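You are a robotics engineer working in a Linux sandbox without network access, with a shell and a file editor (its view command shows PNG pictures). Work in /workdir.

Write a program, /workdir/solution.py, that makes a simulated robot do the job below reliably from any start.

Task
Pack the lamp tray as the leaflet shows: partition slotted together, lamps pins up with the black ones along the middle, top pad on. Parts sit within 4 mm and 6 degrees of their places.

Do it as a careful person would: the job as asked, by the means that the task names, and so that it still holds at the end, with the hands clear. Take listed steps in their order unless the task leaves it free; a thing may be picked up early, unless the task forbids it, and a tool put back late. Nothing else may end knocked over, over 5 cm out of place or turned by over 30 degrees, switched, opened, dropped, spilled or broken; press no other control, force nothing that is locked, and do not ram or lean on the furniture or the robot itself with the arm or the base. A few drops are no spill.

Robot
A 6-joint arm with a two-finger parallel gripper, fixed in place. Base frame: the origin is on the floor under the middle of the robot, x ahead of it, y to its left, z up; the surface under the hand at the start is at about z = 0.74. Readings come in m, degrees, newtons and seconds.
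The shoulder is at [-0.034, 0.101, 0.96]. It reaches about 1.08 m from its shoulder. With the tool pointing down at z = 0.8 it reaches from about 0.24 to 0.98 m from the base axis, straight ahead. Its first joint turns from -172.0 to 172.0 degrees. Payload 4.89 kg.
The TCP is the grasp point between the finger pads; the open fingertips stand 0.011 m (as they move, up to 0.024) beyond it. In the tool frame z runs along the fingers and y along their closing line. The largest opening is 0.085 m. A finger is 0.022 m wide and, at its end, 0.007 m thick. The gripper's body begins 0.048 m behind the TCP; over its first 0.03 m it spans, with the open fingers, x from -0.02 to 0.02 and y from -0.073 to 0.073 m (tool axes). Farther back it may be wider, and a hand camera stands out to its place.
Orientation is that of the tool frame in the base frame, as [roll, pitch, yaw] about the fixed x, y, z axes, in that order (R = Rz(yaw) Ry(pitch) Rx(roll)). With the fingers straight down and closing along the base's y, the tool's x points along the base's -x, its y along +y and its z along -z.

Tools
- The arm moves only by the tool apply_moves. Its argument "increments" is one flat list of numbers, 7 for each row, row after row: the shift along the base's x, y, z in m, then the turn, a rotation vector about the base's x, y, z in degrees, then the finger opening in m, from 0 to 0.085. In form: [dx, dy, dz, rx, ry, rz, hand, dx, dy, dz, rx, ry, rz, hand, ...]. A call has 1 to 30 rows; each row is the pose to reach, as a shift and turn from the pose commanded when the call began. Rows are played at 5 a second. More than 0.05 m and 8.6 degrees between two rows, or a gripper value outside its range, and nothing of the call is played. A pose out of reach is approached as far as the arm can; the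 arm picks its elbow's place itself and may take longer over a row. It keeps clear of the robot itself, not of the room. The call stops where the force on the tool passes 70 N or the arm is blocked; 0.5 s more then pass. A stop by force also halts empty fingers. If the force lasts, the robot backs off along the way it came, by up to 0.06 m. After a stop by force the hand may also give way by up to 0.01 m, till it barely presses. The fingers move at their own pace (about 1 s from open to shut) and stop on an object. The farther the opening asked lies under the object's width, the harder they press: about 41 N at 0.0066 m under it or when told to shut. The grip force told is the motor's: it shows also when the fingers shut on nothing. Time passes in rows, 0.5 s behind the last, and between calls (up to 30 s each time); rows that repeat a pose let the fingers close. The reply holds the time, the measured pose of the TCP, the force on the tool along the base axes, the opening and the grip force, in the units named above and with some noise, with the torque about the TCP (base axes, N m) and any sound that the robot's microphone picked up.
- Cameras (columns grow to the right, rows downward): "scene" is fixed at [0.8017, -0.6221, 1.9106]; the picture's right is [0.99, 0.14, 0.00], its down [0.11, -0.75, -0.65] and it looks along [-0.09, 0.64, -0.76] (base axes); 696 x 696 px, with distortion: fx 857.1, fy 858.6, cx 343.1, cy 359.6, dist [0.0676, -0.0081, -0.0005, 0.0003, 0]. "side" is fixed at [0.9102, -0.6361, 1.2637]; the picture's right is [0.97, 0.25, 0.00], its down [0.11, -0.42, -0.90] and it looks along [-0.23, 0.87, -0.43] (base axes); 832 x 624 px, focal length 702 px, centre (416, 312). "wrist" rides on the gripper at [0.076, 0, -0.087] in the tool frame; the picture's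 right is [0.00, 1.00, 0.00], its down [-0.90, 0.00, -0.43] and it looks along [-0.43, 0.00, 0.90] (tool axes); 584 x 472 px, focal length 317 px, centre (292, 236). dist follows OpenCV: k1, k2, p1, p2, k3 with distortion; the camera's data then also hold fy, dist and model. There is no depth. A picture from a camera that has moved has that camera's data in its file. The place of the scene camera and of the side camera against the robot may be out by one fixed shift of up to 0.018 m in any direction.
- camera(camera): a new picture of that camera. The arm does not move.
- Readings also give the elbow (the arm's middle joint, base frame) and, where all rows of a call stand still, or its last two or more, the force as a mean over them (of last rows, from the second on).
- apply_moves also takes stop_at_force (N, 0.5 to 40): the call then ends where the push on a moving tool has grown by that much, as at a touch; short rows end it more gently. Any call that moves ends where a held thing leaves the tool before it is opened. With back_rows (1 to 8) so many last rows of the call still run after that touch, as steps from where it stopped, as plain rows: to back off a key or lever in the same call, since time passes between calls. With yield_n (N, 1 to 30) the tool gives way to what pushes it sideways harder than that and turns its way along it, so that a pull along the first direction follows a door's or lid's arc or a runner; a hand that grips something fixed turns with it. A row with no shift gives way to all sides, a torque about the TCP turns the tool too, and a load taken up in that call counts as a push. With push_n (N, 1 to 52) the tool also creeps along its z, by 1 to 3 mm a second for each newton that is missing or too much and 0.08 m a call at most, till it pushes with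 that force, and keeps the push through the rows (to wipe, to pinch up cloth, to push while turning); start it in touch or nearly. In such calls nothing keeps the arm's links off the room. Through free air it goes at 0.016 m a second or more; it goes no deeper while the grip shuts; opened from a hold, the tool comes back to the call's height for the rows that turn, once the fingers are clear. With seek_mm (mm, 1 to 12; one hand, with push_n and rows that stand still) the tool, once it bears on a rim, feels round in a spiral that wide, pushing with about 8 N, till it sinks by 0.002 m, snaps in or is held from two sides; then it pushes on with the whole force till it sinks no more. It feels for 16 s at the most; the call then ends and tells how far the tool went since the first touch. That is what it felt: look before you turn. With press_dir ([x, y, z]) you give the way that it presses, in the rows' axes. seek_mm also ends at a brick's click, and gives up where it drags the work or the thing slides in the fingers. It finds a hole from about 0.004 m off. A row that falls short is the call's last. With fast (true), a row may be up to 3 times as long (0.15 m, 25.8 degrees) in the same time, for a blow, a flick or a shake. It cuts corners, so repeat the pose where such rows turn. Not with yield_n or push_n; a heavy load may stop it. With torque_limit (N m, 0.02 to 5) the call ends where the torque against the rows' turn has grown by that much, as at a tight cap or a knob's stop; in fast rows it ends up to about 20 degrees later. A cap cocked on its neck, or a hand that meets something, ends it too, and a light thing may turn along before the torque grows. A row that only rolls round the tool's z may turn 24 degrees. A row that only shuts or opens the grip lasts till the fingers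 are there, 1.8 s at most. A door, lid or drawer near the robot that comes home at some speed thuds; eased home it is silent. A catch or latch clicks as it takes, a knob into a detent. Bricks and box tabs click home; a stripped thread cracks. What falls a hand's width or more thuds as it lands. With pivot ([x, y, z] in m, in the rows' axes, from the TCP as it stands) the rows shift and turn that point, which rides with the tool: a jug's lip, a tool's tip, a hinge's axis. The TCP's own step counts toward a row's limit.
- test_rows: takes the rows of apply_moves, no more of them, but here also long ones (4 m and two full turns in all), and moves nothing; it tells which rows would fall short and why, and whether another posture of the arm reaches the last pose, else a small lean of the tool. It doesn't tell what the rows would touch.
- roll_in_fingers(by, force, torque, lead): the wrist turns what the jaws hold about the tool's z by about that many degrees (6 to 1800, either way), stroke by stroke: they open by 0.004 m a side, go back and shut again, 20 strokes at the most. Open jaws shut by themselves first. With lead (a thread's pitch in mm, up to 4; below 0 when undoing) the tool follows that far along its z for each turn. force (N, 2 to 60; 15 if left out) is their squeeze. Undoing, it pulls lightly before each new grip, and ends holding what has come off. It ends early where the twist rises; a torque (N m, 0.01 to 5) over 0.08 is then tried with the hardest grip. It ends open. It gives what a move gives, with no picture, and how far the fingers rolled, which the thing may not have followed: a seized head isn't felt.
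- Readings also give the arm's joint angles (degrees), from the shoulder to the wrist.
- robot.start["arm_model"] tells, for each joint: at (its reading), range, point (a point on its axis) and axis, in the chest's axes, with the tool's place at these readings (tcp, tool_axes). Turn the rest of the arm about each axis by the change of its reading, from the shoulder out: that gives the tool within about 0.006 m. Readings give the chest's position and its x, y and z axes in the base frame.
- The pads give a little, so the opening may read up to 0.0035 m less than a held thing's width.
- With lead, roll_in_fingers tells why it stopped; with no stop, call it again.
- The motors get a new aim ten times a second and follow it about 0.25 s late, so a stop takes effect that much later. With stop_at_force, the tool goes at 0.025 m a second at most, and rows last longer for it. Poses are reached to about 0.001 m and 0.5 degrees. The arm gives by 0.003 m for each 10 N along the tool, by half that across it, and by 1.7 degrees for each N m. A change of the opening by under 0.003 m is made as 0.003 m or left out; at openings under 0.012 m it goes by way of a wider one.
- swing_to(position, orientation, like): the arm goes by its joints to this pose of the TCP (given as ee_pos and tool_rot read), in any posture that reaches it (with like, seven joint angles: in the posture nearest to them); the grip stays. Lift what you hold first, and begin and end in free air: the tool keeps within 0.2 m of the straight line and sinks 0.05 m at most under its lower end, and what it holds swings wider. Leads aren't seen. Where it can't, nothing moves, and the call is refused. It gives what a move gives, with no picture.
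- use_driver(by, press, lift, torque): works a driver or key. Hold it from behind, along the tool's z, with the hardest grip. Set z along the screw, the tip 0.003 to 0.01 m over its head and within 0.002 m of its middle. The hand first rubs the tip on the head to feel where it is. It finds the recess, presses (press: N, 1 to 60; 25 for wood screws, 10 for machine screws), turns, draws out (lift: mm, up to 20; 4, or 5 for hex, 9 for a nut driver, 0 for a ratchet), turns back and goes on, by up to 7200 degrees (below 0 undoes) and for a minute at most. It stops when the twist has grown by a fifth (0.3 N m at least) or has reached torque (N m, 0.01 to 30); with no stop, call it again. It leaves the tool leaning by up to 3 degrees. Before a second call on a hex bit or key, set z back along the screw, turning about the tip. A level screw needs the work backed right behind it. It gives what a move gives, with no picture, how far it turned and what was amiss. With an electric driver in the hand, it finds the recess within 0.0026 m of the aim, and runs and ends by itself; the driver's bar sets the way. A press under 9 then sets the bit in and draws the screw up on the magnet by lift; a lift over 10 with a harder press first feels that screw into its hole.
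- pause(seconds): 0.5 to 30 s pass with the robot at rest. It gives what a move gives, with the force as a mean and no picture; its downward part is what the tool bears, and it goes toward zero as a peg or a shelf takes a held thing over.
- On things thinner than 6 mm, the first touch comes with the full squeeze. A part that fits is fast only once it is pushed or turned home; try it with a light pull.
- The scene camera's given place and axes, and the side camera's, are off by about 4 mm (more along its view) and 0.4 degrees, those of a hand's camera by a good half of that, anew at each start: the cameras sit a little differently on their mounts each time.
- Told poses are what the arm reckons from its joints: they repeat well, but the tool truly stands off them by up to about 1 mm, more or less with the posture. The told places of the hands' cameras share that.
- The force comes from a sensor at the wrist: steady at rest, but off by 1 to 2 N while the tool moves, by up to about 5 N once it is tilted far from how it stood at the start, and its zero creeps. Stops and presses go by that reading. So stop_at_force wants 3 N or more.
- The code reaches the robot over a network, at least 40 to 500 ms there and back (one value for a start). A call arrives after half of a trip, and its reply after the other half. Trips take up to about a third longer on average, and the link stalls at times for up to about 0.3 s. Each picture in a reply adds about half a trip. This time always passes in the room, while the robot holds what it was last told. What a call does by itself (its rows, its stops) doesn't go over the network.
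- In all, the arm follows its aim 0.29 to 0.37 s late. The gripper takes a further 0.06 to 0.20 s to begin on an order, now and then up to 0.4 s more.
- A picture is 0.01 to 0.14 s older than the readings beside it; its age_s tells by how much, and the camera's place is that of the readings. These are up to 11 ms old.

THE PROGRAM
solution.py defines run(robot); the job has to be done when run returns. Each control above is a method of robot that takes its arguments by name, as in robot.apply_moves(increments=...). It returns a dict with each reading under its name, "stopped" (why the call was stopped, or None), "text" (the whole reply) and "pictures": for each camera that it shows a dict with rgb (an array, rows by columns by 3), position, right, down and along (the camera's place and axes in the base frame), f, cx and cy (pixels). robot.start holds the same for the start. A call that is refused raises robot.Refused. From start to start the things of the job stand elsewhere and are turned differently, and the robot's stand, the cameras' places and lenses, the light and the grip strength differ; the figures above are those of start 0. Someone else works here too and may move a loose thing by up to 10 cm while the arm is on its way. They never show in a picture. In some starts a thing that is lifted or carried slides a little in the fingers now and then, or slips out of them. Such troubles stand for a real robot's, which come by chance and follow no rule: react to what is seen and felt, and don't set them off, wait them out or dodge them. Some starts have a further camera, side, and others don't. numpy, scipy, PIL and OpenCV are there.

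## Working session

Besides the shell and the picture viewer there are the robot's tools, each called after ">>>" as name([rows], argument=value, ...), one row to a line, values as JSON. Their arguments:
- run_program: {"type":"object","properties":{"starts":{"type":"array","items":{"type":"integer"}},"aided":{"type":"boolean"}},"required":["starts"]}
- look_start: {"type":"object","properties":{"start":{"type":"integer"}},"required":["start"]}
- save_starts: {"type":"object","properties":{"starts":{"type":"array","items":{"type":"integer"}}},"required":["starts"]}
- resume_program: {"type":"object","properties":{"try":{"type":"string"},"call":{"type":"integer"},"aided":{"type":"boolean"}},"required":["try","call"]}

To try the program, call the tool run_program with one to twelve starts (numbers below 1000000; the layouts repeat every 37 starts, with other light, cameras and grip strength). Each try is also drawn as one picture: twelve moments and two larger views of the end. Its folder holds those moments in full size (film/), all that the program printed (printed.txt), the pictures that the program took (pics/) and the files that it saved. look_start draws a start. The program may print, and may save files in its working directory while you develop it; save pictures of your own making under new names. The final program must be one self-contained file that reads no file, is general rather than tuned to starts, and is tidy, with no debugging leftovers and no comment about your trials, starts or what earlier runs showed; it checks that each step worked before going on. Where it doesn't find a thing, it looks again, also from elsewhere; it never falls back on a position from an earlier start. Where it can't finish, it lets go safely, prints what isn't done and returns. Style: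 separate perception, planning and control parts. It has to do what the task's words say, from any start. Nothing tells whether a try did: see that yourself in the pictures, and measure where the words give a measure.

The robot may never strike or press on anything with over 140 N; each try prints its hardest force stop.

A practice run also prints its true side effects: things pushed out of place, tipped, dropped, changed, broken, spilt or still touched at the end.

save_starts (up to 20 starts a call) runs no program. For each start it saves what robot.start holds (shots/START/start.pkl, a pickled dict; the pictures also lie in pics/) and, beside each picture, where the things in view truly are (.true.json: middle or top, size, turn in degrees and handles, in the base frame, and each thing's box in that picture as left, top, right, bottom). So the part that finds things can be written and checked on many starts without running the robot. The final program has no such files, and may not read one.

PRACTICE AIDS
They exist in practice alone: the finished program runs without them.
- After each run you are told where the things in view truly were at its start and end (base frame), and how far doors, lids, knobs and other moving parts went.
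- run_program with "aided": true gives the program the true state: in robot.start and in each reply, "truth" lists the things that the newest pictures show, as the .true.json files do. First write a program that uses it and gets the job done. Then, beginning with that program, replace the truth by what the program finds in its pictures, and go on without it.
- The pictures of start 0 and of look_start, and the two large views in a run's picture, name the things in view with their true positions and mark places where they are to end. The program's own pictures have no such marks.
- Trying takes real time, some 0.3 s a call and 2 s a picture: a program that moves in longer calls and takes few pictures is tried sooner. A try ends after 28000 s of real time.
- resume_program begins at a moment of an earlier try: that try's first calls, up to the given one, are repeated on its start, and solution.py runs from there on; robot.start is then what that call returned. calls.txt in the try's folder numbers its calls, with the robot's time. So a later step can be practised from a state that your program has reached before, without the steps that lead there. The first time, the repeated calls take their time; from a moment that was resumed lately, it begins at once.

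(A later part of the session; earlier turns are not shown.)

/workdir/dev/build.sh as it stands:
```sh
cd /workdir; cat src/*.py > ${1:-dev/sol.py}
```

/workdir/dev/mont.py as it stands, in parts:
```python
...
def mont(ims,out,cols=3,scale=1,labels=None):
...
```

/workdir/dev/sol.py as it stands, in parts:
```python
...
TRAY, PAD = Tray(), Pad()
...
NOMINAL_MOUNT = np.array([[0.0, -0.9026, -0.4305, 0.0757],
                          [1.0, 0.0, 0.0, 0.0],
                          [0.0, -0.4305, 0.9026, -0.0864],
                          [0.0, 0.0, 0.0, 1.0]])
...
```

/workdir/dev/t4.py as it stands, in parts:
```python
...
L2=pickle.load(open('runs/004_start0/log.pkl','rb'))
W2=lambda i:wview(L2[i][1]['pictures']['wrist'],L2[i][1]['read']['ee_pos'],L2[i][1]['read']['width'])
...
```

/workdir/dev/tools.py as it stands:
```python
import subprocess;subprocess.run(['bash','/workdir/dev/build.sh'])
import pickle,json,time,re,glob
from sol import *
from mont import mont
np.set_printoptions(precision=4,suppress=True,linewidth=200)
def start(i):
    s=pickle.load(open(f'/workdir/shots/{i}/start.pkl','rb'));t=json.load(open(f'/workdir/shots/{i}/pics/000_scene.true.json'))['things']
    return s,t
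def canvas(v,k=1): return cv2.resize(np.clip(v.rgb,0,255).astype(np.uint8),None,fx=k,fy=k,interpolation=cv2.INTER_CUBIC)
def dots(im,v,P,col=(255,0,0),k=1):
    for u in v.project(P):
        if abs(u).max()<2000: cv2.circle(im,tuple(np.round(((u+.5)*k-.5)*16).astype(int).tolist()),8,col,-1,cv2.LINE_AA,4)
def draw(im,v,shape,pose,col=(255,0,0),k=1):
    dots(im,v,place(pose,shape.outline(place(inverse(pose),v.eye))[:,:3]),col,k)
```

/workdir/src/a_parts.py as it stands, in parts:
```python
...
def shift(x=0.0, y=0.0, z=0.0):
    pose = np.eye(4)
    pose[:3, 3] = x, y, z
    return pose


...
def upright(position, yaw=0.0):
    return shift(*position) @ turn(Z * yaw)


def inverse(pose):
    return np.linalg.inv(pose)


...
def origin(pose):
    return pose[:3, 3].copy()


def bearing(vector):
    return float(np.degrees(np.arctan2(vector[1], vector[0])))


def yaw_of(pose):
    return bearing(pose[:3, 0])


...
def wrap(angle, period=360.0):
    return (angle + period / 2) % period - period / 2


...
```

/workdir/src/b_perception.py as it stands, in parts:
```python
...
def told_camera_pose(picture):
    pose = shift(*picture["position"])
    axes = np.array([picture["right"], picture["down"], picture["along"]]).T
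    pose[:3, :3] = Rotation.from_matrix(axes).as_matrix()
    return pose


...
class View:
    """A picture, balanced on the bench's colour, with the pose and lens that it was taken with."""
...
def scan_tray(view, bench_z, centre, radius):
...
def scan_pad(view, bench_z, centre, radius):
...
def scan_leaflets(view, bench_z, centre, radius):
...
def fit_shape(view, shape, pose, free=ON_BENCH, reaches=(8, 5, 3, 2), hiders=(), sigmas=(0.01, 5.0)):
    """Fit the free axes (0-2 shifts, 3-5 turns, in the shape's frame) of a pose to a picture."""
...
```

```bash
cd /workdir && cat solution.py && cat dev/t3.py dev/t4.py dev/mont.py && cat runs/004_start0/printed.txt | head -60; ls runs/004_start0
```

```text
import numpy as np, pickle, os, time
from scipy.spatial.transform import Rotation as Rot
def Rz(a): return Rot.from_euler('z',a,degrees=True).as_matrix()
DOWN=np.diag([-1.,1,-1])
def tool(yaw,tilt=0):
    # camera looks along heading yaw; tilt>0 leans the fingers toward that heading
    return Rz(yaw)@Rot.from_euler('y',-tilt,degrees=True).as_matrix()@DOWN
class Arm:
    def __init__(s,robot):
        s.r=robot; s.last=robot.start
        s.p=np.array(robot.start['ee_pos']); s.R=Rot.from_euler('xyz',robot.start['tool_rot'],degrees=True).as_matrix(); s.w=0.085; s.log=[]
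    def go(s,p,R=None,w=None,step=0.04,hold=1,**kw):
        p=np.array(p,float); R=s.R if R is None else R; w=s.w if w is None else w
        rv=Rot.from_matrix(R@s.R.T).as_rotvec(degrees=True); d=p-s.p
        n=int(max(1,np.ceil(np.linalg.norm(d)/step),np.ceil(np.linalg.norm(rv)/8)))
        rows=[list(d*k/n)+list(rv*k/n)+[w] for k in range(1,n+1)]
        rows+= [rows[-1]]*hold
        o=s.r.apply_moves(increments=[float(x) for r in rows for x in r],**kw)
        s.p=p; s.R=R; s.w=w; s.last=o
        print('go',np.round(p,4),o['ee_pos'],o['tool_rot'],o['stopped'],list(o['pictures']),o['force'],o['width'],o['time'])
        return o
    def shot(s,tag,cam='wrist'):
        o=s.r.camera(camera=cam); s.log.append((tag,o)); return o
    def save(s): pickle.dump(s.log,open('log.pkl','wb'))
def run(robot):
    a=Arm(robot)
    import builtins
    def err(o,tag=''):
        R=Rot.from_euler('xyz',o['tool_rot'],degrees=True).as_matrix()
        print('   E',tag,np.round((o['ee_pos']-a.p)*1e3,1),np.round(Rot.from_matrix(R@a.R.T).as_rotvec(degrees=True),2),o['force'],o['width'],o['grasp_force'],o['stopped'],o['time'])
    def shot(tag,cam='wrist'):
        o=robot.camera(camera=cam); o['read']=a.last; a.log.append((tag,o))
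    err(a.go([0.72,0.25,0.9],tool(20),hold=0),'big'); err(robot.pause(seconds=0.5),'p');err(robot.pause(seconds=2),'p')
    for k in range(4): err(a.go(a.p+[0.0003,0,0],hold=0),'x+.3')
    for k in range(4): err(a.go(a.p+[0,-0.0003,0],hold=0),'y-.3')
    for k in range(4): err(a.go(a.p,Rz(0.15)@a.R,hold=0),'yaw+.15')
    for k in range(4): err(a.go(a.p+[0,0,-0.004],hold=0),'z-4')
    for k in range(3): err(a.go(a.p+[0,0,-0.02],hold=0,stop_at_force=4),'z-20 slow')
    for k in range(2): err(a.go(a.p+[0,0,0.04],hold=0),'z+40')
    # long strip
    S=np.array([0.8572,0.0252,0.790])
    a.go(S+[0,0,0.1],tool(-55),w=0.018,hold=4); shot('above')
    err(a.go(S,step=0.02,stop_at_force=6),'down'); shot('at')
    err(a.go(S,w=0.0),'shut'); shot('shut')
    err(a.go(S+[0,0,0.07],step=0.01),'lift'); shot('held'); shot('held','scene')
    err(a.go(S+[0,0,0.0],step=0.01,stop_at_force=6),'back')
    err(a.go(S,w=0.018),'open'); a.go(S+[0,0,0.1])
    S=np.array([0.7732,-0.0328,0.790])
    a.go(S+[0,0,0.1],tool(-55),w=0.018); shot('above')
    err(a.go(S,step=0.02,stop_at_force=6),'down')
    err(a.go(S,w=0.0),'shut'); 
    err(a.go(S+[0,0,0.07],step=0.01),'lift'); shot('held')
    err(a.go(S+[0,0,0.0],step=0.01,stop_at_force=6),'back')
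    err(a.go(S,w=0.018),'open'); a.go(S+[0,0,0.1])
    for S,y in (([0.5102,0.3403,0.801],0),([0.4572,0.2683,0.801],0)):
        S=np.array(S)
        a.go(S+[0,0,0.1],tool(y),w=0.04,hold=3)
        for d,t in (([0.06,0,0.035],0),([-0.09,0,0.01],45)):
            a.go(S+d,tool(y,t)); shot('lamp')
        a.go(S+[0,0,0.04],tool(y)); shot('above')
        err(a.go(S,step=0.02,stop_at_force=6),'down'); shot('at')
        err(a.go(S,w=0.0),'shut'); shot('shut')
        err(a.go(S+[0,0,0.07],step=0.01),'lift'); shot('held'); err(robot.pause(seconds=1),'p')
        err(a.go(S+[0,0,-0.005],step=0.01,stop_at_force=4),'back')
        err(a.go(a.p,w=0.04),'open'); err(a.go(S+[0,0,0.1]),'up')
    a.save()
from tools import *
ims=[]
for i in range(37):
    s,T=start(i);p=s['pictures']['scene'];v=View(p,told_camera_pose(p));t0=time.time();c=(0.7,0.15)
    tr=scan_tray(v,.74,c,.65);pd=scan_pad(v,.74,c,.65);rk=scan_clutter(v,.74,c,.65)
    st=[x for x in T if 'strip' in x['name']];rc=np.mean([x['centre'][:2] for x in st],0)
    rk=[r for r in rk if distance(r[0],tr[0][0])>.15 and distance(r[0],pd[0][0])>.13]
    c2=sorted([x for r in rk[:5] for x in scan_strips(v,RACK_ORDER,.748,origin(r[0]),.05,range(0,360,2))[:1]],key=lambda x:-x[1])
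    t1=time.time();lf=scan_leaflets(v,.74,c,.7)
    print(i,[(round(np.linalg.norm(origin(r[0])[:2]-rc)*1e3),round(wrap(yaw_of(r[0])-st[0]['yaw'])),round(r[1],2)) for r in c2[:2]],[(origin(l[0])[:2].round(2).tolist(),round(yaw_of(l[0])),round(l[1],2)) for l in lf])
print(t1-t0,time.time()-t1)
from tools import *
s,T=start(0);V=[View(p,told_camera_pose(p)) for p in(s['pictures']['scene'],s['pictures']['side'])]
Q=[]
for a,b in(((466,149),(548,139)),((665,280),(765,193)),((563,434),(659,396))):
    r=least_squares(lambda P:np.r_[V[0].project(P)-a,V[1].project(P)-b],[.9,.3,.8]);Q.append(r.x);print(r.x,r.fun)
print(np.linalg.norm(Q[0]-Q[1]),bearing(Q[1]-Q[0]),Q[1]-Q[2],np.linalg.norm((Q[1]-Q[2])[:2]))
mount=NOMINAL_MOUNT@shift(-.0004,.0026,-.0021)@turn([.13,-.05,.03])
def wview(pic,ee,w,m=mount):
    tool=told_camera_pose(pic)@inverse(NOMINAL_MOUNT);tool[:3,3]=ee
    return View(pic,tool@m,tool,w)
L=pickle.load(open('runs/003_start0/log.pkl','rb'));rows=[l for l in open('runs/003_start0/printed.txt') if l.startswith('go')];del rows[23]
W=lambda i,m=mount:wview(L[i][1]['pictures']['wrist'],eval(re.findall(r'\[([^\]]*)\]',rows[i])[1]),[.085,.06,.04,.02,0][max(0,i-22)],m)
L2=pickle.load(open('runs/004_start0/log.pkl','rb'))
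W2=lambda i:wview(L2[i][1]['pictures']['wrist'],L2[i][1]['read']['ee_pos'],L2[i][1]['read']['width'])
if __name__=='__main__':
    t0=time.time();m,tr,sup=calibrate([W(i,NOMINAL_MOUNT) for i in range(9)],upright((.746,.27,.74),57),NOMINAL_MOUNT);print(time.time()-t0,(inverse(NOMINAL_MOUNT)@m)[:3,3],origin(tr),yaw_of(tr),sup)
    for i in range(10):
        f=fit_shape(W(i,m),TRAY,tr@nudge([.002,-.002,0,0,0,.5]));print(i,(origin(f.pose)-origin(tr))*1e3,round(yaw_of(f.pose)-yaw_of(tr),2),round(f.support,2),round(f.spread*1e3,2))
    for v in (W(13),W(14),W(15),W(0),W2(0)):
      t0=time.time()
      for S in(LONG_STRIP,SHORT_STRIP):
        c=scan_strips(v,S,.748,(.8,-.01),.12);o=[]
        for P,sc in c[:7]:
            f=fit_shape(v,S,P,reaches=(3,2,2));o.append((origin(f.pose)[:2].round(4).tolist(),round(yaw_of(f.pose),1),round(sc,2),round(f.support,2),round(f.spread*1e3,2)))
        print(S.name,o)
      print(time.time()-t0)
    ims=[]
    for v in(W(22),W(24),W(26)):
        im=canvas(v);im[cv2.Canny((v.clear*255).astype(np.uint8),50,100)>0]=(255,255,0);ims.append(im)
    for i,k,p in((8,'white',(.5102,.3403)),(14,'black',(.4572,.2683)),(7,'white',(.5102,.3403)),(13,'black',(.4572,.2683)),(10,'white',(.5102,.3403)),(16,'black',(.4572,.2683))):
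        v=W2(i);f=fit_shape(v,LAMPS[k],upright((*p,.74)),free=(0,1),reaches=(4,3,2));print(origin(f.pose),f.support,f.spread)
        im=canvas(v,2);draw(im,v,LAMPS[k],f.pose,k=2);u=(2*v.project(origin(f.pose)+Z*.03)).astype(int);y=max(0,u[1]-236);ims.append(im[y:y+472,u[0]-292:u[0]+292])
    mont(ims,'v/a.png',3)
import sys,pickle,numpy as np
from PIL import Image,ImageDraw
def mont(ims,out,cols=3,scale=1,labels=None):
    w=int(max(i.shape[1] for i in ims)*scale);h=int(max(i.shape[0] for i in ims)*scale)
    M=Image.new('RGB',(w*cols,h*((len(ims)+cols-1)//cols)))
    for j,im in enumerate(ims):
        I=Image.fromarray(im).resize((int(im.shape[1]*scale),int(im.shape[0]*scale)),Image.LANCZOS)
        if labels: ImageDraw.Draw(I).text((3,3),str(labels[j]),fill=(255,255,0))
        M.paste(I,(j%cols*w,j//cols*h))
    M.save(out)
go [0.72 0.25 0.9 ] [0.7204, 0.2493, 0.8998] [179.8, -0.1, -160.0] None [] [-0.9, 0.6, 0.3] 0.0853 3.4
   E big [ 0.4 -0.7 -0.2] [ 0.15  0.16 -0.  ] [-0.9, 0.6, 0.3] 0.0853 0.1 None 3.4
   E p [ 0.2 -0.6 -0.1] [ 0.22 -0.03 -0.1 ] [-0.9, 0.9, 0.1] 0.0853 0.1 None 4.5
   E p [ 0.1 -0.6 -0.1] [ 0.19  0.07 -0.1 ] [-1.0, 0.8, 0.0] 0.0853 0.1 None 7.2
go [0.7203 0.25   0.9   ] [0.7201, 0.2494, 0.8999] [179.8, 0.1, -160.1] None [] [-1.0, 0.7, 0.0] 0.0853 8.2
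   E x+.3 [-0.2 -0.6 -0.1] [ 0.22 -0.03 -0.1 ] [-1.0, 0.7, 0.0] 0.0853 0.0 None 8.2
go [0.7206 0.25   0.9   ] [0.7202, 0.2494, 0.8999] [179.8, 0.1, -160.1] None [] [-0.9, 0.7, 0.1] 0.0853 9.2
   E x+.3 [-0.4 -0.6 -0.1] [ 0.22 -0.03 -0.1 ] [-0.9, 0.7, 0.1] 0.0853 0.0 None 9.2
go [0.7209 0.25   0.9   ] [0.7212, 0.2497, 0.8998] [179.8, 0.0, -160.1] None [] [-1.2, -0.1, -0.1] 0.0853 10.2
   E x+.3 [ 0.3 -0.3 -0.2] [ 0.19  0.07 -0.1 ] [-1.2, -0.1, -0.1] 0.0853 0.0 None 10.2
go [0.7212 0.25   0.9   ] [0.7212, 0.2497, 0.8998] [179.8, 0.0, -160.1] None [] [-1.5, -0.1, 0.1] 0.0853 11.2
   E x+.3 [ 0.  -0.3 -0.2] [ 0.19  0.07 -0.1 ] [-1.5, -0.1, 0.1] 0.0853 0.0 None 11.2
go [0.7212 0.2497 0.9   ] [0.7212, 0.2497, 0.8998] [179.8, 0.0, -160.1] None [] [-1.2, 0.1, -0.1] 0.0853 12.2
   E y-.3 [ 0.   0.  -0.2] [ 0.19  0.07 -0.1 ] [-1.2, 0.1, -0.1] 0.0853 0.1 None 12.2
go [0.7212 0.2494 0.9   ] [0.7212, 0.2497, 0.8998] [179.8, 0.1, -160.1] None [] [-1.3, 0.0, -0.2] 0.0853 13.2
   E y-.3 [ 0.   0.3 -0.2] [ 0.22 -0.03 -0.1 ] [-1.3, 0.0, -0.2] 0.0853 0.1 None 13.2
go [0.7212 0.2491 0.9   ] [0.7214, 0.2488, 0.8998] [179.8, 0.1, -160.1] None [] [-0.7, 0.3, 0.3] 0.0853 14.2
   E y-.3 [ 0.2 -0.3 -0.2] [ 0.22 -0.03 -0.1 ] [-0.7, 0.3, 0.3] 0.0853 0.0 None 14.2
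go [0.7212 0.2488 0.9   ] [0.7214, 0.2488, 0.8998] [179.8, 0.1, -160.1] None [] [-0.9, 0.4, 0.2] 0.0853 15.3
   E y-.3 [ 0.2 -0.  -0.2] [ 0.22 -0.03 -0.1 ] [-0.9, 0.4, 0.2] 0.0853 0.0 None 15.3
go [0.7212 0.2488 0.9   ] [0.7214, 0.2488, 0.8998] [179.8, 0.0, -160.1] None [] [-0.8, 0.2, 0.2] 0.0853 16.2
   E yaw+.15 [ 0.2 -0.  -0.2] [ 0.19  0.07 -0.25] [-0.8, 0.2, 0.2] 0.0853 0.0 None 16.2
go [0.7212 0.2488 0.9   ] [0.7214, 0.2488, 0.8998] [179.8, 0.1, -159.6] None [] [-0.5, 0.4, -0.1] 0.0853 17.3
   E yaw+.15 [ 0.2 -0.  -0.2] [ 0.22 -0.02  0.1 ] [-0.5, 0.4, -0.1] 0.0853 0.0 None 17.3
go [0.7212 0.2488 0.9   ] [0.7214, 0.2488, 0.8998] [179.8, 0.1, -159.6] None [] [-0.3, 0.4, -0.1] 0.0853 18.3
   E yaw+.15 [ 0.2 -0.  -0.2] [ 0.22 -0.02 -0.05] [-0.3, 0.4, -0.1] 0.0853 0.0 None 18.3
go [0.7212 0.2488 0.9   ] [0.7214, 0.2488, 0.8998] [179.8, 0.1, -159.6] None [] [-0.5, 0.5, 0.0] 0.0853 19.3
   E yaw+.15 [ 0.2 -0.  -0.2] [ 0.22 -0.02 -0.2 ] [-0.5, 0.5, 0.0] 0.0853 0.0 None 19.3
go [0.7212 0.2488 0.896 ] [0.7215, 0.2485, 0.8959] [179.8, 0.1, -159.6] None [] [-0.1, 0.4, -0.5] 0.0853 20.3
   E z-4 [ 0.3 -0.3 -0.1] [ 0.22 -0.02 -0.2 ] [-0.1, 0.4, -0.5] 0.0853 0.0 None 20.3
go [0.7212 0.2488 0.892 ] [0.7213, 0.2486, 0.8918] [179.8, 0.0, -159.6] None [] [-0.3, 0.6, 0.4] 0.0853 21.3
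   E z-4 [ 0.1 -0.2 -0.2] [ 0.19  0.07 -0.2 ] [-0.3, 0.6, 0.4] 0.0853 0.1 None 21.3
go [0.7212 0.2488 0.888 ] [0.7214, 0.2485, 0.8881] [179.8, 0.0, -159.6] None [] [0.2, 1.0, 1.0] 0.0853 22.3
   E z-4 [ 0.2 -0.3  0.1] [ 0.19  0.07 -0.2 ] [0.2, 1.0, 1.0] 0.0853 0.1 None 22.3
go [0.7212 0.2488 0.884 ] [0.7213, 0.2487, 0.8837] [179.8, 0.1, -159.6] None [] [0.3, 1.0, 0.6] 0.0853 23.2
   E z-4 [ 0.1 -0.1 -0.3] [ 0.22 -0.02 -0.2 ] [0.3, 1.0, 0.6] 0.0853 0.1 None 23.2
go [0.7212 0.2488 0.864 ] [0.7215, 0.2488, 0.8643] [179.8, 0.1, -159.6] None [] [-0.5, 0.5, 0.3] 0.0853 24.8
   E z-20 slow [ 0.3 -0.   0.3] [ 0.22 -0.02 -0.2 ] [-0.5, 0.5, 0.3] 0.0853 0.0 None 24.8
go [0.7212 0.2488 0.844 ] [0.7213, 0.2488, 0.8439] [179.8, 0.0, -159.6] None [] [-0.4, 0.5, -0.4] 0.0853 26.4
   E z-20 slow [ 0.1 -0.  -0.1] [ 0.19  0.07 -0.2 ] [-0.4, 0.5, -0.4] 0.0853 0.0 None 26.4
go [0.7212 0.2488 0.824 ] [0.7215, 0.2488, 0.8239] [179.8, 0.0, -159.6] None [] [-0.1, 0.8, 0.1] 0.0853 28.0
   E z-20 slow [ 0.3 -0.  -0.1] [ 0.19  0.07 -0.2 ] [-0.1, 0.8, 0.1] 0.0853 0.1 None 28.0
go [0.7212 0.2488 0.864 ] [0.7214, 0.2486, 0.8641] [179.8, 0.1, -159.6] None [] [-0.2, 1.0, -0.9] 0.0853 29.2
   E z+40 [ 0.2 -0.2  0.1] [ 0.22 -0.02 -0.2 ] [-0.2, 1.0, -0.9] 0.0853 0.1 None 29.2
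go [0.7212 0.2488 0.904 ] [0.7208, 0.2487, 0.9038] [179.8, 0.1, -159.6] None [] [0.4, 0.9, -0.4] 0.0853 30.5
   E z+40 [-0.4 -0.1 -0.2] [ 0.22 -0.02 -0.2 ] [0.4, 0.9, -0.4] 0.0853 0.0 None 30.5
go [0.8572 0.0252 0.89  ] [0.8568, 0.0248, 0.89] [-180.0, 0.0, 125.1] None [] [0.3, 0.9, 0.1] 0.0183 34.0
go [0.8572 0.0252 0.79  ] [0.8577, 0.0249, 0.7901] [180.0, 0.0, 125.2] None [] [-0.2, 1.0, -0.6] 0.0183 39.2
   E down [ 0.5 -0.3  0.1] [ 0.  -0.   0.2] [-0.2, 1.0, -0.6] 0.0183 0.0 None 39.2
go [0.8572 0.0252 0.79  ] [0.8577, 0.0249, 0.7901] [-180.0, 0.0, 125.1] None [] [0.0, 1.1, -0.5] 0.0029 41.2
   E shut [ 0.5 -0.3  0.1] [-0.   0.   0.1] [0.0, 1.1, -0.5] 0.0029 36.1 None 41.2
go [0.8572 0.0252 0.86  ] [0.8571, 0.0248, 0.8602] [-180.0, 0.0, 125.1] None [] [-0.7, 0.5, -0.7] 0.0029 44.0
   E lift [-0.1 -0.4  0.2] [-0.   0.   0.1] [-0.7, 0.5, -0.7] 0.0029 36.4 None 44.0
go [0.8572 0.0252 0.79  ] [0.8572, 0.0249, 0.802] [-180.0, 0.0, 125.1] stopped in row 8: the force on the tool changed by as much as was asked; the commanded pose now lies on the row's line, as far along as the tool got [] [0.0, 1.0, -0.4] 0.0029 47.8
   E back [ 0.  -0.3 12. ] [-0.   0.   0.1] [0.0, 1.0, -0.4] 0.0029 36.3 stopped in row 8: the force on the tool changed by as much as was asked; the commanded pose now lies on the row's line, as far along as the tool got 47.8
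go [0.8572 0.0252 0.79  ] [0.8573, 0.0249, 0.8023] [-180.0, 0.0, 125.1] None [] [0.1, 0.9, -0.2] 0.018 49.4
   E open [ 0.1 -0.3 12.3] [-0.   0.   0.1] [0.1, 0.9, -0.2] 0.018 0.0 None 49.4
go [0.8572 0.0252 0.89  ] [0.8571, 0.0247, 0.903] [-180.0, 0.0, 125.1] None [] [-0.6, 0.8, -1.2] 0.018 51.0
go [ 0.7732 -0.0328  0.89  ] [0.773, -0.0324, 0.9032] [-180.0, 0.0, 125.1] None [] [0.3, 0.8, -0.6] 0.018 52.7
go [ 0.7732 -0.0328  0.79  ] [0.7732, -0.033, 0.8029] [-180.0, 0.0, 125.1] None [] [-0.3, 0.6, 0.0] 0.018 57.9
calls.txt
film
film.png
log.pkl
pics
printed.txt
solution.py
```

View /workdir/start0/pics/000_scene.png

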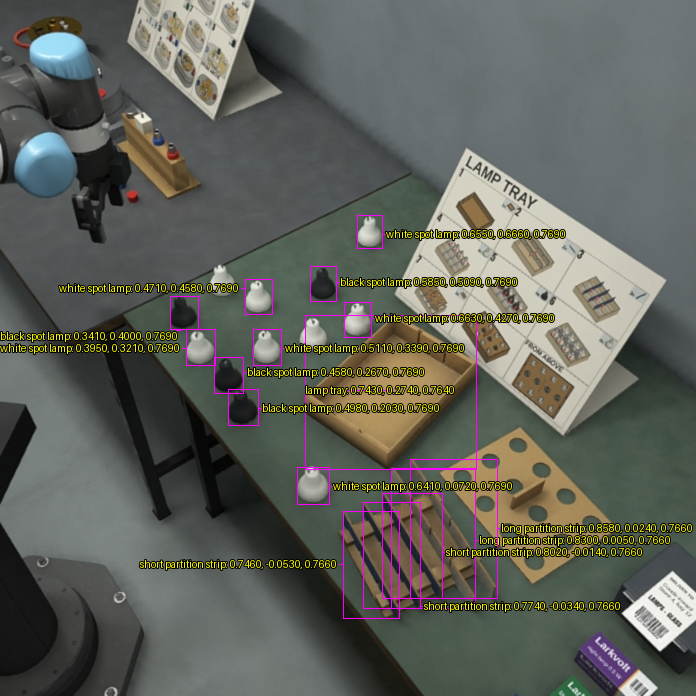

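View /workdir/start0/pics/000_side.png

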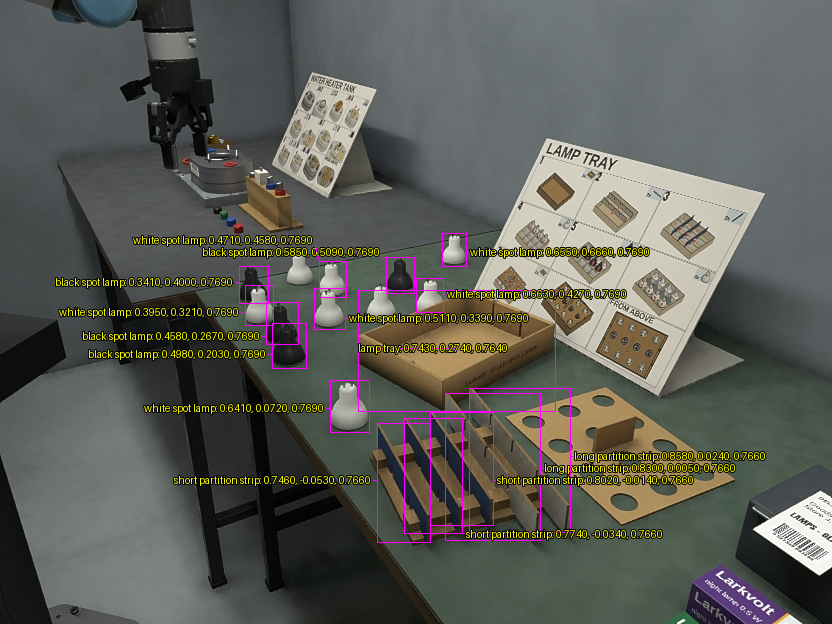

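```bash
cd /workdir && cat > dev/t5.py <<'E'
from t4 import *
print([(i,t) for i,(t,o) in enumerate(L2)])
ims=[canvas(W2(i)) for i in (0,3,6,9,12,18)]
mont(ims,'v/a.png',3)
ims=[start(i)[0]['pictures']['scene']['rgb'] for i in (6,13,17,25,27,31,32,36,21)]
mont(ims,'v/b.png',3,0.8,labels=(6,13,17,25,27,31,32,36,21))
E
python3 dev/t5.py
```

```text
[0.8287 0.642  1.0051] [-2.8151  0.1828  2.8571 -0.2378]
[1.1369 0.3611 1.0053] [-4.043  -0.6022  3.5146  0.1084]
[1.0358 0.2536 0.7389] [-4.9427 -0.151   4.0578 -0.1165]
0.41703600882980385 -42.34434082543863 [0.1011 0.1075 0.2665] 0.14759177564962445
[(0, 'above'), (1, 'at'), (2, 'shut'), (3, 'held'), (4, 'held'), (5, 'above'), (6, 'held'), (7, 'lamp'), (8, 'lamp'), (9, 'above'), (10, 'at'), (11, 'shut'), (12, 'held'), (13, 'lamp'), (14, 'lamp'), (15, 'above'), (16, 'at'), (17, 'shut'), (18, 'held')]
```

View /workdir/v/a.png

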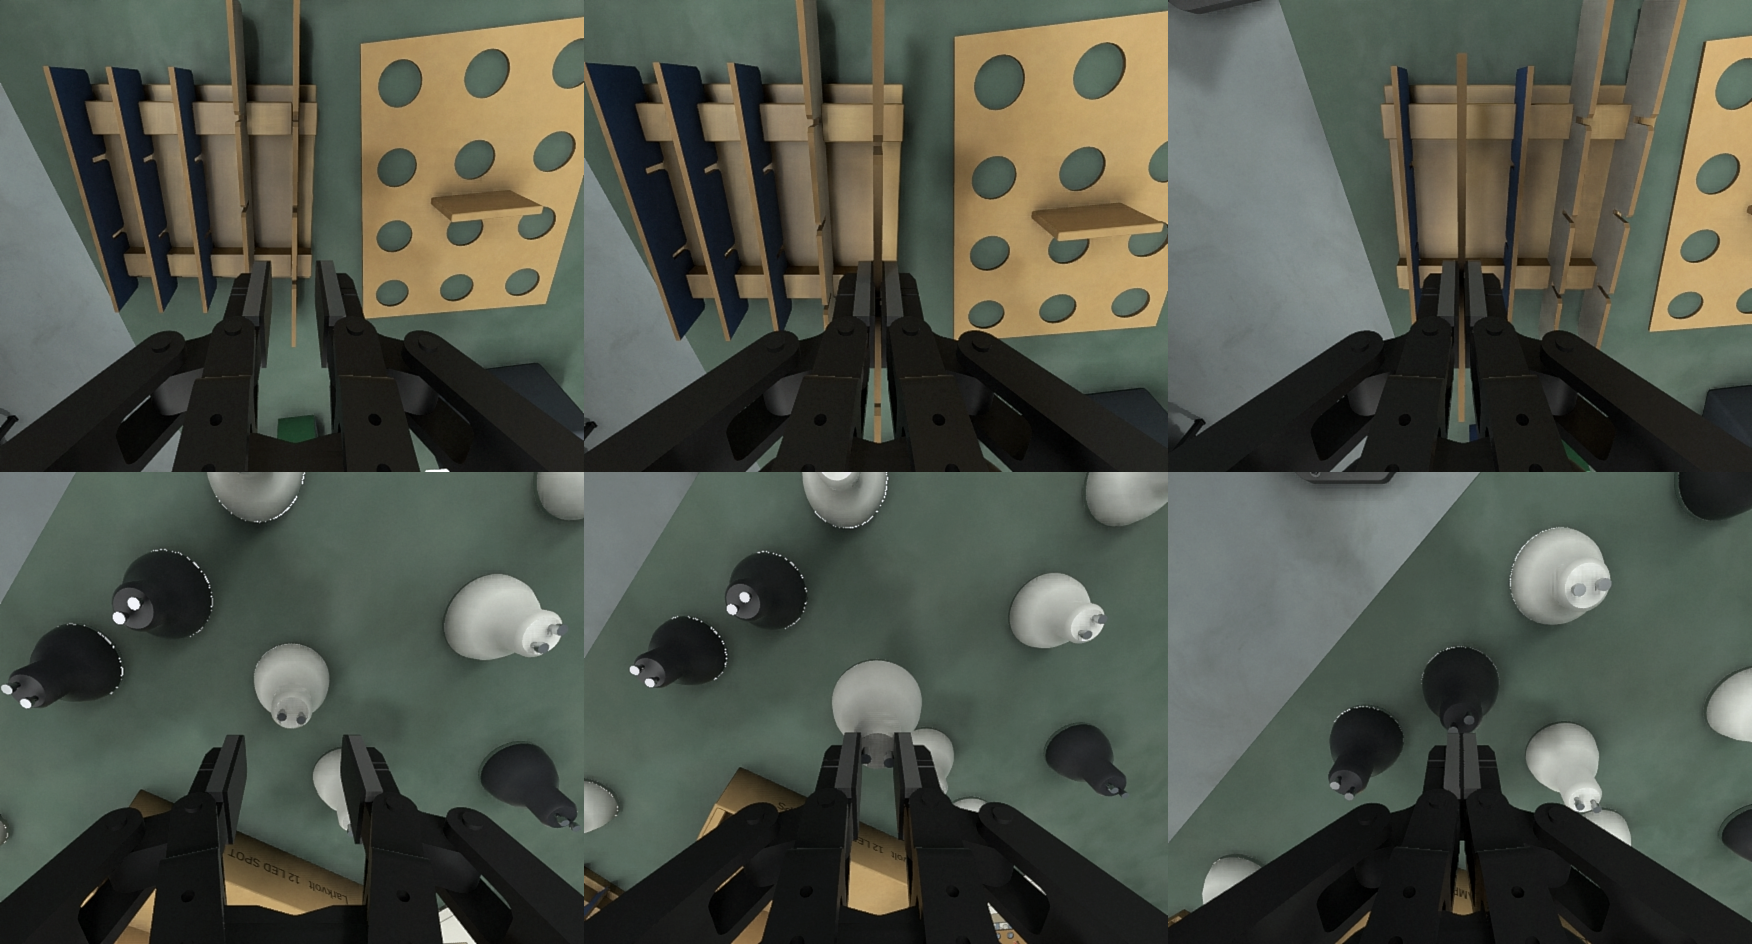

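View /workdir/v/b.png

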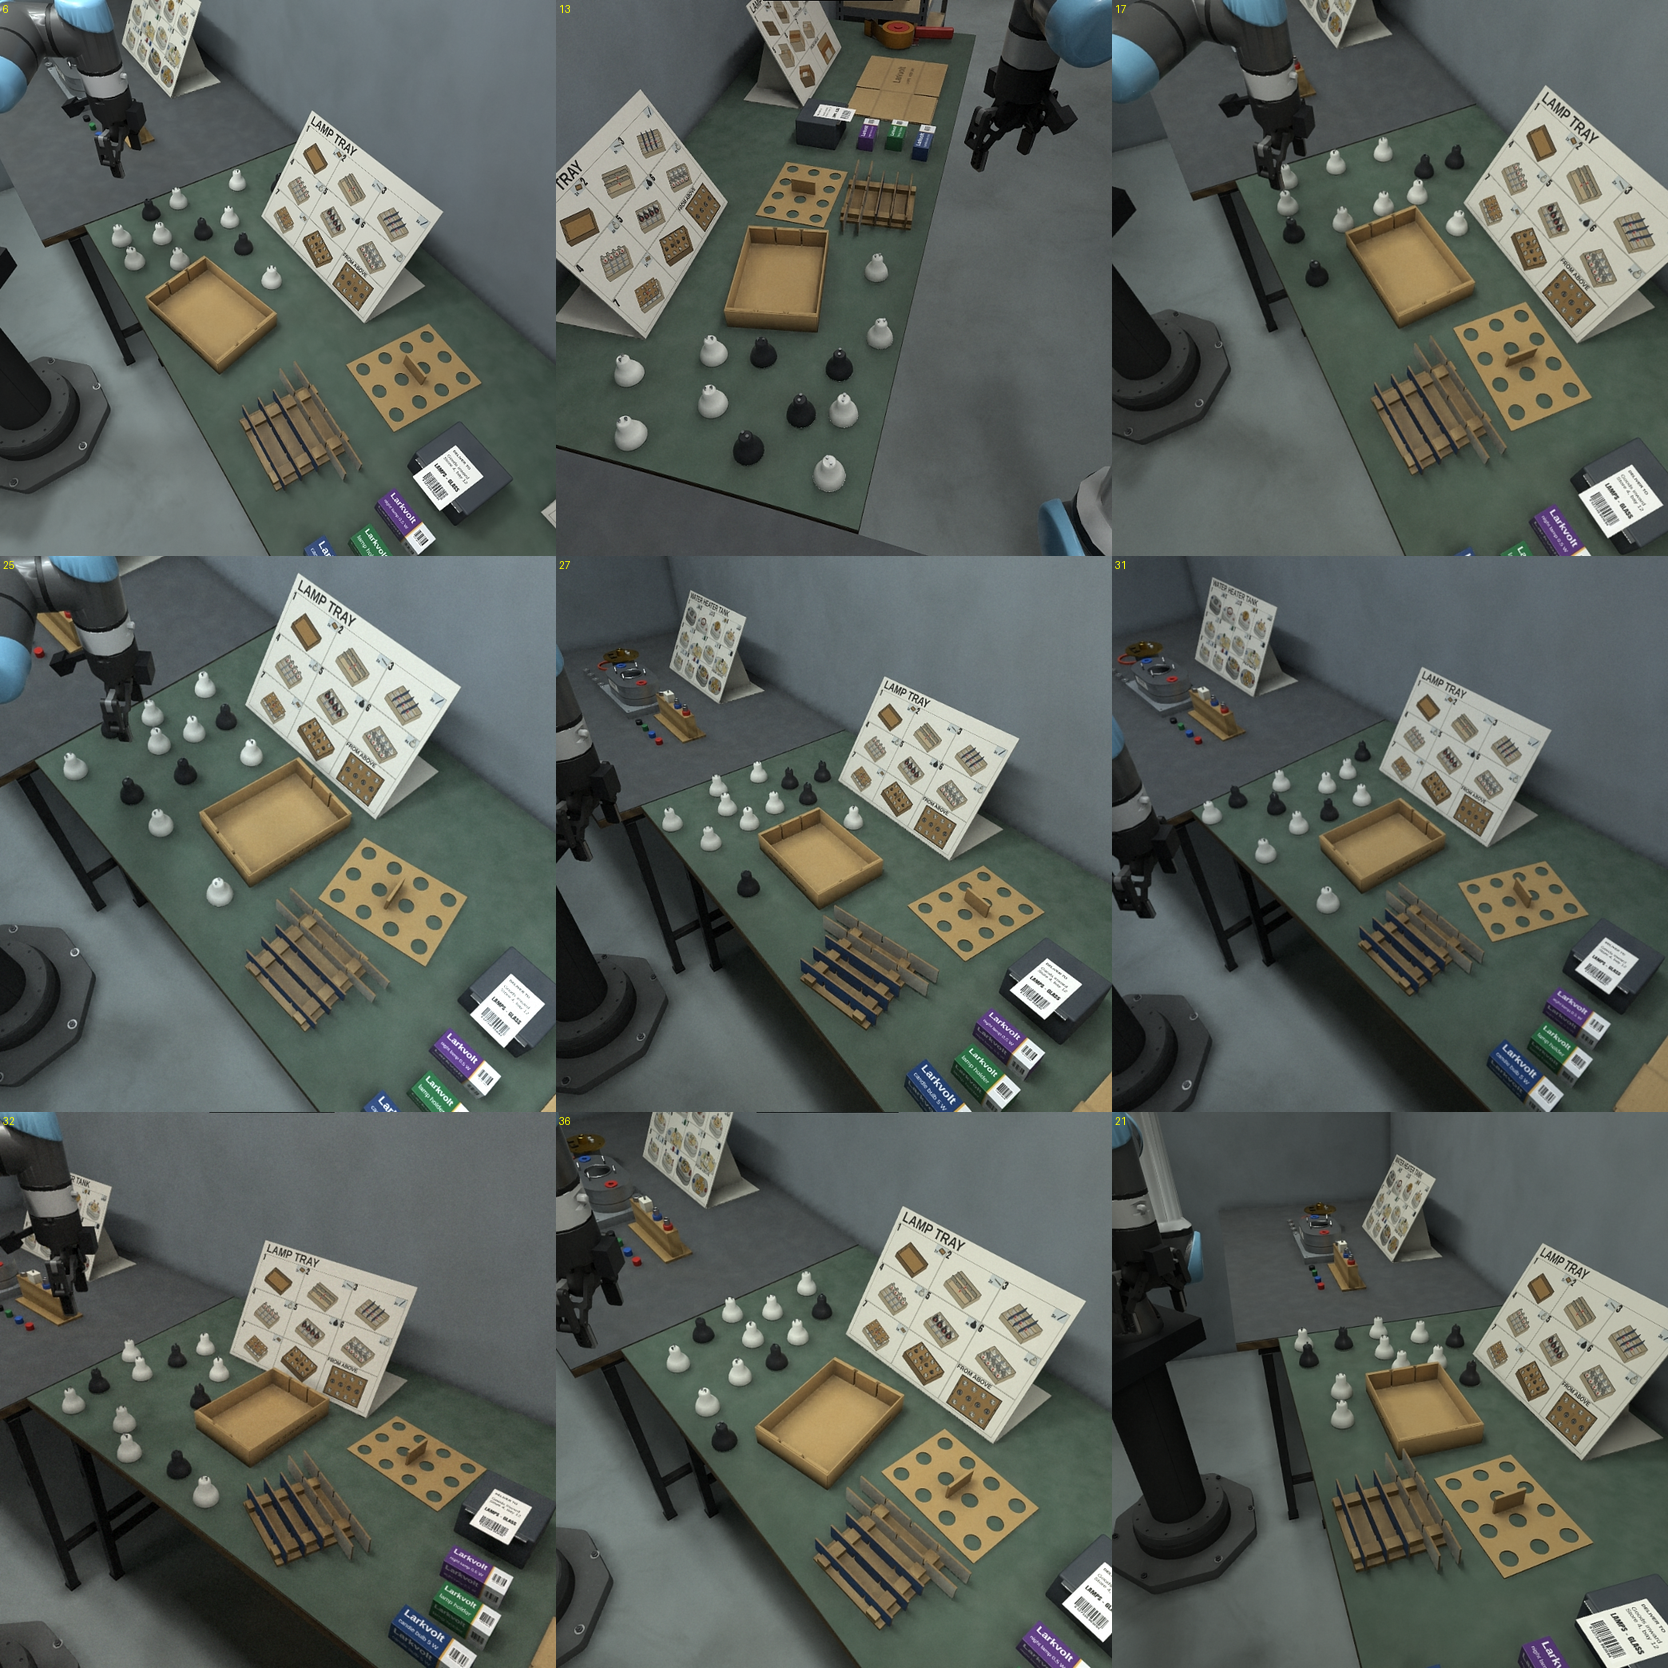

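```bash
cd /workdir && cat > dev/t6.py <<'E'
from tools import *
s,T=start(0);print(s['arm_model']);print({k:v for k,v in s.items() if k not in('pictures','text','arm_model')})
out={}
for i in range(37):
    s,T=start(i);p=s['pictures']['scene'];v=View(p,told_camera_pose(p));c=(0.7,0.15)
    tr=scan_tray(v,.74,c,.65)[0][0];pd=scan_pad(v,.74,c,.65)[0][0];lf=scan_leaflets(v,.74,c,.7)[0][0]
    ft=fit_shape(v,TRAY,tr,reaches=(4,3,2));fp=fit_shape(v,PAD,pd,reaches=(4,3,2))
    t=[x for x in T if 'tray' in x['name']][0];off=np.r_[np.array(t['centre'][:2])-origin(ft.pose)[:2],0]
    P=shift(*off)@fp.pose;r=origin(P)[:2]-(.06,0)
    out[i]=dict(tray=upright((*t['centre'][:2],.74),t['yaw']),pad=P,leaflet=shift(*off)@lf,things=T)
    print(i,np.round(off[:2]*1e3),round(ft.support,2),round(fp.support,2),'r',round(np.linalg.norm(r),3),'tab vs radial',round(wrap(yaw_of(P)+90-bearing(r),180)),'tray r',round(np.linalg.norm(np.array(t['centre'][:2])-(.06,0)),2),'side' in s['pictures'])
pickle.dump(out,open('dev/layouts.pkl','wb'))
print(T[0],T[1])
E
python3 dev/t6.py
```

```text
{'at': [43.0, -8.68, 0.0, 119.68, 110.92, 89.91, 42.88], 'range': [[-170.0, 170.0], [-95.0, 112.0], [0.0, 0.0], [2.0, 164.0], [-66.0, 273.0], [-170.0, 170.0], [-175.0, 175.0]], 'point': [[0.06, 0.0, 0.0], [-0.0341, 0.1009, 0.0], [-0.0341, 0.1009, 0.0], [0.0083, -0.0386, 0.4201], [0.276, 0.2109, 0.2797], [0.1894, 0.3038, 0.2797], [0.2623, 0.3721, 0.1796]], 'axis': [[0.0, 0.0, 1.0], [-0.682, 0.7314, 0.0], [0.0, 0.0, 0.0], [-0.682, 0.7314, 0.0], [0.682, -0.7314, 0.0], [-0.7314, -0.682, 0.0013], [-0.002, 0.0003, -1.0]], 'slides': [False, False, False, False, False, False, False], 'tcp': [0.262, 0.3721, 0.0375], 'tool_axes': [[-1.0, -0.002, 0.002], [-0.002, 1.0, 0.0003], [-0.002, 0.0003, -1.0]]}
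{'stopped': None, 'time': 0.0, 'ee_pos': [0.2619, 0.3723, 0.9975], 'tool_rot': [-180.0, -0.1, -179.9], 'force': [0.0, 0.0, 0.0], 'torque': [0.0, 0.0, 0.0], 'width': 0.0853, 'grasp_force': 0.1, 'joint angles': [43.0, -8.7, 0.0, 119.7, 110.9, 89.9, 42.9], 'elbow': [0.008, -0.0389, 1.38], 'chest position': [-0.0001, 0.0, 0.9599], 'chest axes': [[1.0, 0.0, 0.0], [0.0, 1.0, 0.0], [0.0, 0.0, 1.0]]}
0 [ -9. -18.] 0.56 1.0 r 0.918 tab vs radial 35 tray r 0.74 True
1 [ 6. -7.] 0.66 1.0 r 0.847 tab vs radial 52 tray r 0.66 True
2 [  4. -13.] 0.49 0.89 r 0.859 tab vs radial 43 tray r 0.64 True
3 [-21.   9.] 0.47 0.97 r 0.967 tab vs radial 52 tray r 0.68 True
4 [14.  2.] 0.67 1.0 r 0.984 tab vs radial 38 tray r 0.76 True
5 [ 23. -21.] 0.55 0.78 r 0.944 tab vs radial 43 tray r 0.7 True
6 [14. -1.] 0.5 1.0 r 1.073 tab vs radial -51 tray r 0.62 True
7 [-15. -18.] 0.45 0.79 r 0.951 tab vs radial 35 tray r 0.66 True
8 [ 6. -1.] 0.57 0.99 r 1.017 tab vs radial -52 tray r 0.68 True
9 [-12.  23.] 0.39 0.81 r 0.825 tab vs radial 30 tray r 0.58 True
10 [11. -7.] 0.45 0.96 r 0.866 tab vs radial 39 tray r 0.59 True
11 [  2. -24.] 0.39 0.79 r 0.941 tab vs radial 36 tray r 0.7 True
12 [ 4. -2.] 0.65 0.94 r 0.922 tab vs radial 43 tray r 0.72 True
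13 [ 3. 11.] 0.68 1.0 r 1.013 tab vs radial 45 tray r 0.79 True
14 [  1. -15.] 0.46 0.92 r 0.874 tab vs radial 48 tray r 0.53 True
15 [ 7. -1.] 0.74 1.0 r 0.952 tab vs radial 46 tray r 0.74 True
16 [ -1. -14.] 0.71 0.99 r 0.94 tab vs radial 38 tray r 0.72 True
17 [8. 9.] 0.6 1.0 r 1.025 tab vs radial 40 tray r 0.77 True
18 [11.  8.] 0.68 1.0 r 1.032 tab vs radial 44 tray r 0.74 True
19 [2. 9.] 0.66 1.0 r 0.948 tab vs radial 45 tray r 0.69 True
20 [-12.  13.] 0.73 1.0 r 0.858 tab vs radial 36 tray r 0.65 True
21 [ 9. -5.] 0.6 1.0 r 1.002 tab vs radial 56 tray r 0.76 True
22 [12.  8.] 0.7 0.99 r 0.903 tab vs radial 36 tray r 0.64 True
23 [ 20. -13.] 0.44 0.99 r 1.018 tab vs radial -56 tray r 0.73 True
24 [-18.   4.] 0.73 1.0 r 0.914 tab vs radial 38 tray r 0.62 True
25 [15. -5.] 0.54 1.0 r 0.932 tab vs radial 55 tray r 0.73 True
26 [-9. -8.] 0.72 1.0 r 1.027 tab vs radial -37 tray r 0.68 True
27 [4. 2.] 0.59 0.97 r 1.049 tab vs radial -47 tray r 0.7 True
28 [ 17. -17.] 0.49 0.84 r 1.005 tab vs radial 43 tray r 0.74 True
29 [ 19. -19.] 0.38 0.75 r 1.046 tab vs radial 33 tray r 0.8 True
30 [ 1. 15.] 0.67 1.0 r 0.99 tab vs radial 53 tray r 0.75 True
31 [-1.  2.] 0.65 1.0 r 1.022 tab vs radial -74 tray r 0.75 True
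32 [4. 8.] 0.68 1.0 r 0.986 tab vs radial 32 tray r 0.72 True
33 [-6. 13.] 0.68 1.0 r 0.936 tab vs radial 44 tray r 0.72 True
34 [ 15. -16.] 0.42 0.98 r 1.005 tab vs radial -18 tray r 0.7 True
35 [ 3. -5.] 0.73 0.97 r 1.021 tab vs radial -62 tray r 0.71 True
36 [ 10. -10.] 0.63 1.0 r 1.048 tab vs radial 42 tray r 0.82 True
{'name': 'lamp tray', 'centre': [0.864, 0.164, 0.764], 'size': [0.244, 0.175, 0.048], 'yaw': 59.0, 'tilt': 0, 'foot_top_z': [0.74, 0.788], 'box': [248, 307, 436, 474]} {'name': 'long partition strip', 'centre': [1.001, -0.078, 0.766], 'size': [0.236, 0.003, 0.036], 'yaw': -40.0, 'tilt': 0, 'foot_top_z': [0.748, 0.784], 'box': [363, 469, 502, 608]}
```

```bash
cd /workdir && df -h . | tail -1; ls runs/004_start0/pics | head -8; cat runs/004_start0/pics/$(ls runs/004_start0/pics | grep wrist.json | tail -1); head -12 runs/004_start0/calls.txt; cat > dev/t7.py <<'E'
from tools import *
for i in range(0,37,2):
    s,T=start(i);p=s['pictures']['wrist']
    tool=shift(*s['ee_pos']);tool[:3,:3]=Rotation.from_euler('xyz',s['tool_rot'],degrees=True).as_matrix()
    m=inverse(tool)@told_camera_pose(p);d=inverse(NOMINAL_MOUNT)@m
    print(i,origin(m)*1e3,Rotation.from_matrix(d[:3,:3]).as_rotvec(degrees=True).round(2),p['f'],p['cx'],p['cy'],p['rgb'].shape,p.get('dist'),s['ee_pos'],s['tool_rot'])
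E
python3 dev/t7.py
```

```text
/dev/vda        252G  1.7G   80G   3% /
000_scene.json
000_scene.png
000_side.json
000_side.png
000_wrist.json
000_wrist.png
031_wrist.json
031_wrist.png
{"position": [0.3813, 0.2666, 0.9326], "right": [-0.0026, 1.0, 0.0047], "down": [0.9016, 0.0003, 0.4325], "along": [0.4324, 0.0054, -0.9016], "f": 317.1, "cx": 292.0, "cy": 236.0, "age_s": 0.139}1 3.4 s apply_moves
2 4.5 s pause
3 7.2 s pause
4 8.2 s apply_moves
5 9.2 s apply_moves
6 10.2 s apply_moves
7 11.2 s apply_moves
8 12.2 s apply_moves
9 13.2 s apply_moves
10 14.2 s apply_moves
11 15.3 s apply_moves
12 16.2 s apply_moves
0 [ 75.453   -1.2686 -86.2684] [-0.01  0.    0.02] 317.1 292.0 236.0 (472, 584, 3) None [0.2619, 0.3723, 0.9975] [-180.0, -0.1, -179.9]
2 [ 75.9496  -1.     -86.2327] [ 0.02  0.05 -0.12] 317.1 292.0 236.0 (472, 584, 3) None [0.4045, 0.2184, 1.0822] [180.0, 0.1, 180.0]
4 [ 75.6516  -0.8    -86.7681] [ 0.06 -0.03 -0.03] 317.1 292.0 236.0 (472, 584, 3) None [0.5718, 0.0587, 1.06] [180.0, -0.1, 180.0]
6 [ 74.7   0.1 -86.5] [-0.03  0.04  0.05] 317.1 292.0 236.0 (472, 584, 3) None [0.4859, 0.2207, 1.0445] [180.0, 0.0, 180.0]
8 [ 75.3  -1.1 -86.5] [ 0.05 -0.02 -0.07] 317.1 292.0 236.0 (472, 584, 3) None [0.5498, 0.1088, 1.0319] [180.0, 0.0, 180.0]
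10 [ 74.9486   0.1    -86.8309] [ 0.16  0.03 -0.05] 317.1 292.0 236.0 (472, 584, 3) None [0.2607, 0.3872, 1.0804] [180.0, 0.1, -180.0]
12 [ 76.5002   0.0665 -86.2   ] [-0.01 -0.02 -0.04] 317.1 292.0 236.0 (472, 584, 3) None [0.6065, -0.1803, 1.0755] [-180.0, 0.0, 179.9]
14 [ 76.4  -0.8 -86.3] [ 0.1   0.03 -0.04] 317.1 292.0 236.0 (472, 584, 3) None [0.5783, 0.1729, 1.0769] [180.0, 0.0, 180.0]
16 [ 75.7509  -0.7507 -86.3667] [-0.05 -0.04 -0.04] 317.1 292.0 236.0 (472, 584, 3) None [0.5484, 0.0284, 1.043] [-179.9, -0.1, 180.0]
18 [ 74.5   0.2 -86.3] [-0.05 -0.01 -0.09] 317.1 292.0 236.0 (472, 584, 3) None [0.4973, -0.2177, 1.0669] [-180.0, 0.0, 180.0]
20 [ 75.3022   1.1686 -86.3   ] [-0.04 -0.06 -0.01] 317.1 292.0 236.0 (472, 584, 3) None [0.4086, 0.2451, 1.0391] [180.0, 0.0, 179.9]
22 [ 74.8  -0.8 -86.3] [ 0.04 -0.04 -0.06] 317.1 292.0 236.0 (472, 584, 3) None [0.558, 0.0525, 1.0565] [180.0, 0.0, 180.0]
24 [ 75.8      0.7496 -86.2014] [ 0.06  0.   -0.02] 317.1 292.0 236.0 (472, 584, 3) None [0.4461, -0.1581, 0.9869] [-179.9, 0.0, 180.0]
26 [ 76.0011   0.5674 -86.6   ] [ 0.11  0.01 -0.07] 317.1 292.0 236.0 (472, 584, 3) None [0.4056, 0.4371, 1.0267] [180.0, 0.0, 179.9]
28 [ 75.0498  -0.5497 -86.1322] [-0.01  0.1   0.  ] 317.1 292.0 236.0 (472, 584, 3) None [0.4798, -0.3305, 1.0551] [179.9, 0.1, 180.0]
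30 [ 75.5493   0.8017 -86.4297] [ 0.03  0.05 -0.  ] 317.1 292.0 236.0 (472, 584, 3) None [0.55, 0.1076, 1.0027] [179.8, 0.1, 180.0]
32 [ 75.    0.7 -86.1] [ 0.05  0.06 -0.07] 317.1 292.0 236.0 (472, 584, 3) None [0.406, 0.2096, 1.0678] [-180.0, 0.0, -180.0]
34 [ 75.1995  -0.3312 -86.5   ] [ 0.05 -0.04 -0.03] 317.1 292.0 236.0 (472, 584, 3) None [0.4359, -0.1932, 0.9879] [180.0, 0.0, 179.9]
36 [ 75.0011  -0.4183 -86.4009] [-0.05 -0.1   0.01] 317.1 292.0 236.0 (472, 584, 3) None [0.5593, 0.033, 1.0881] [179.9, 0.0, -179.9]
```

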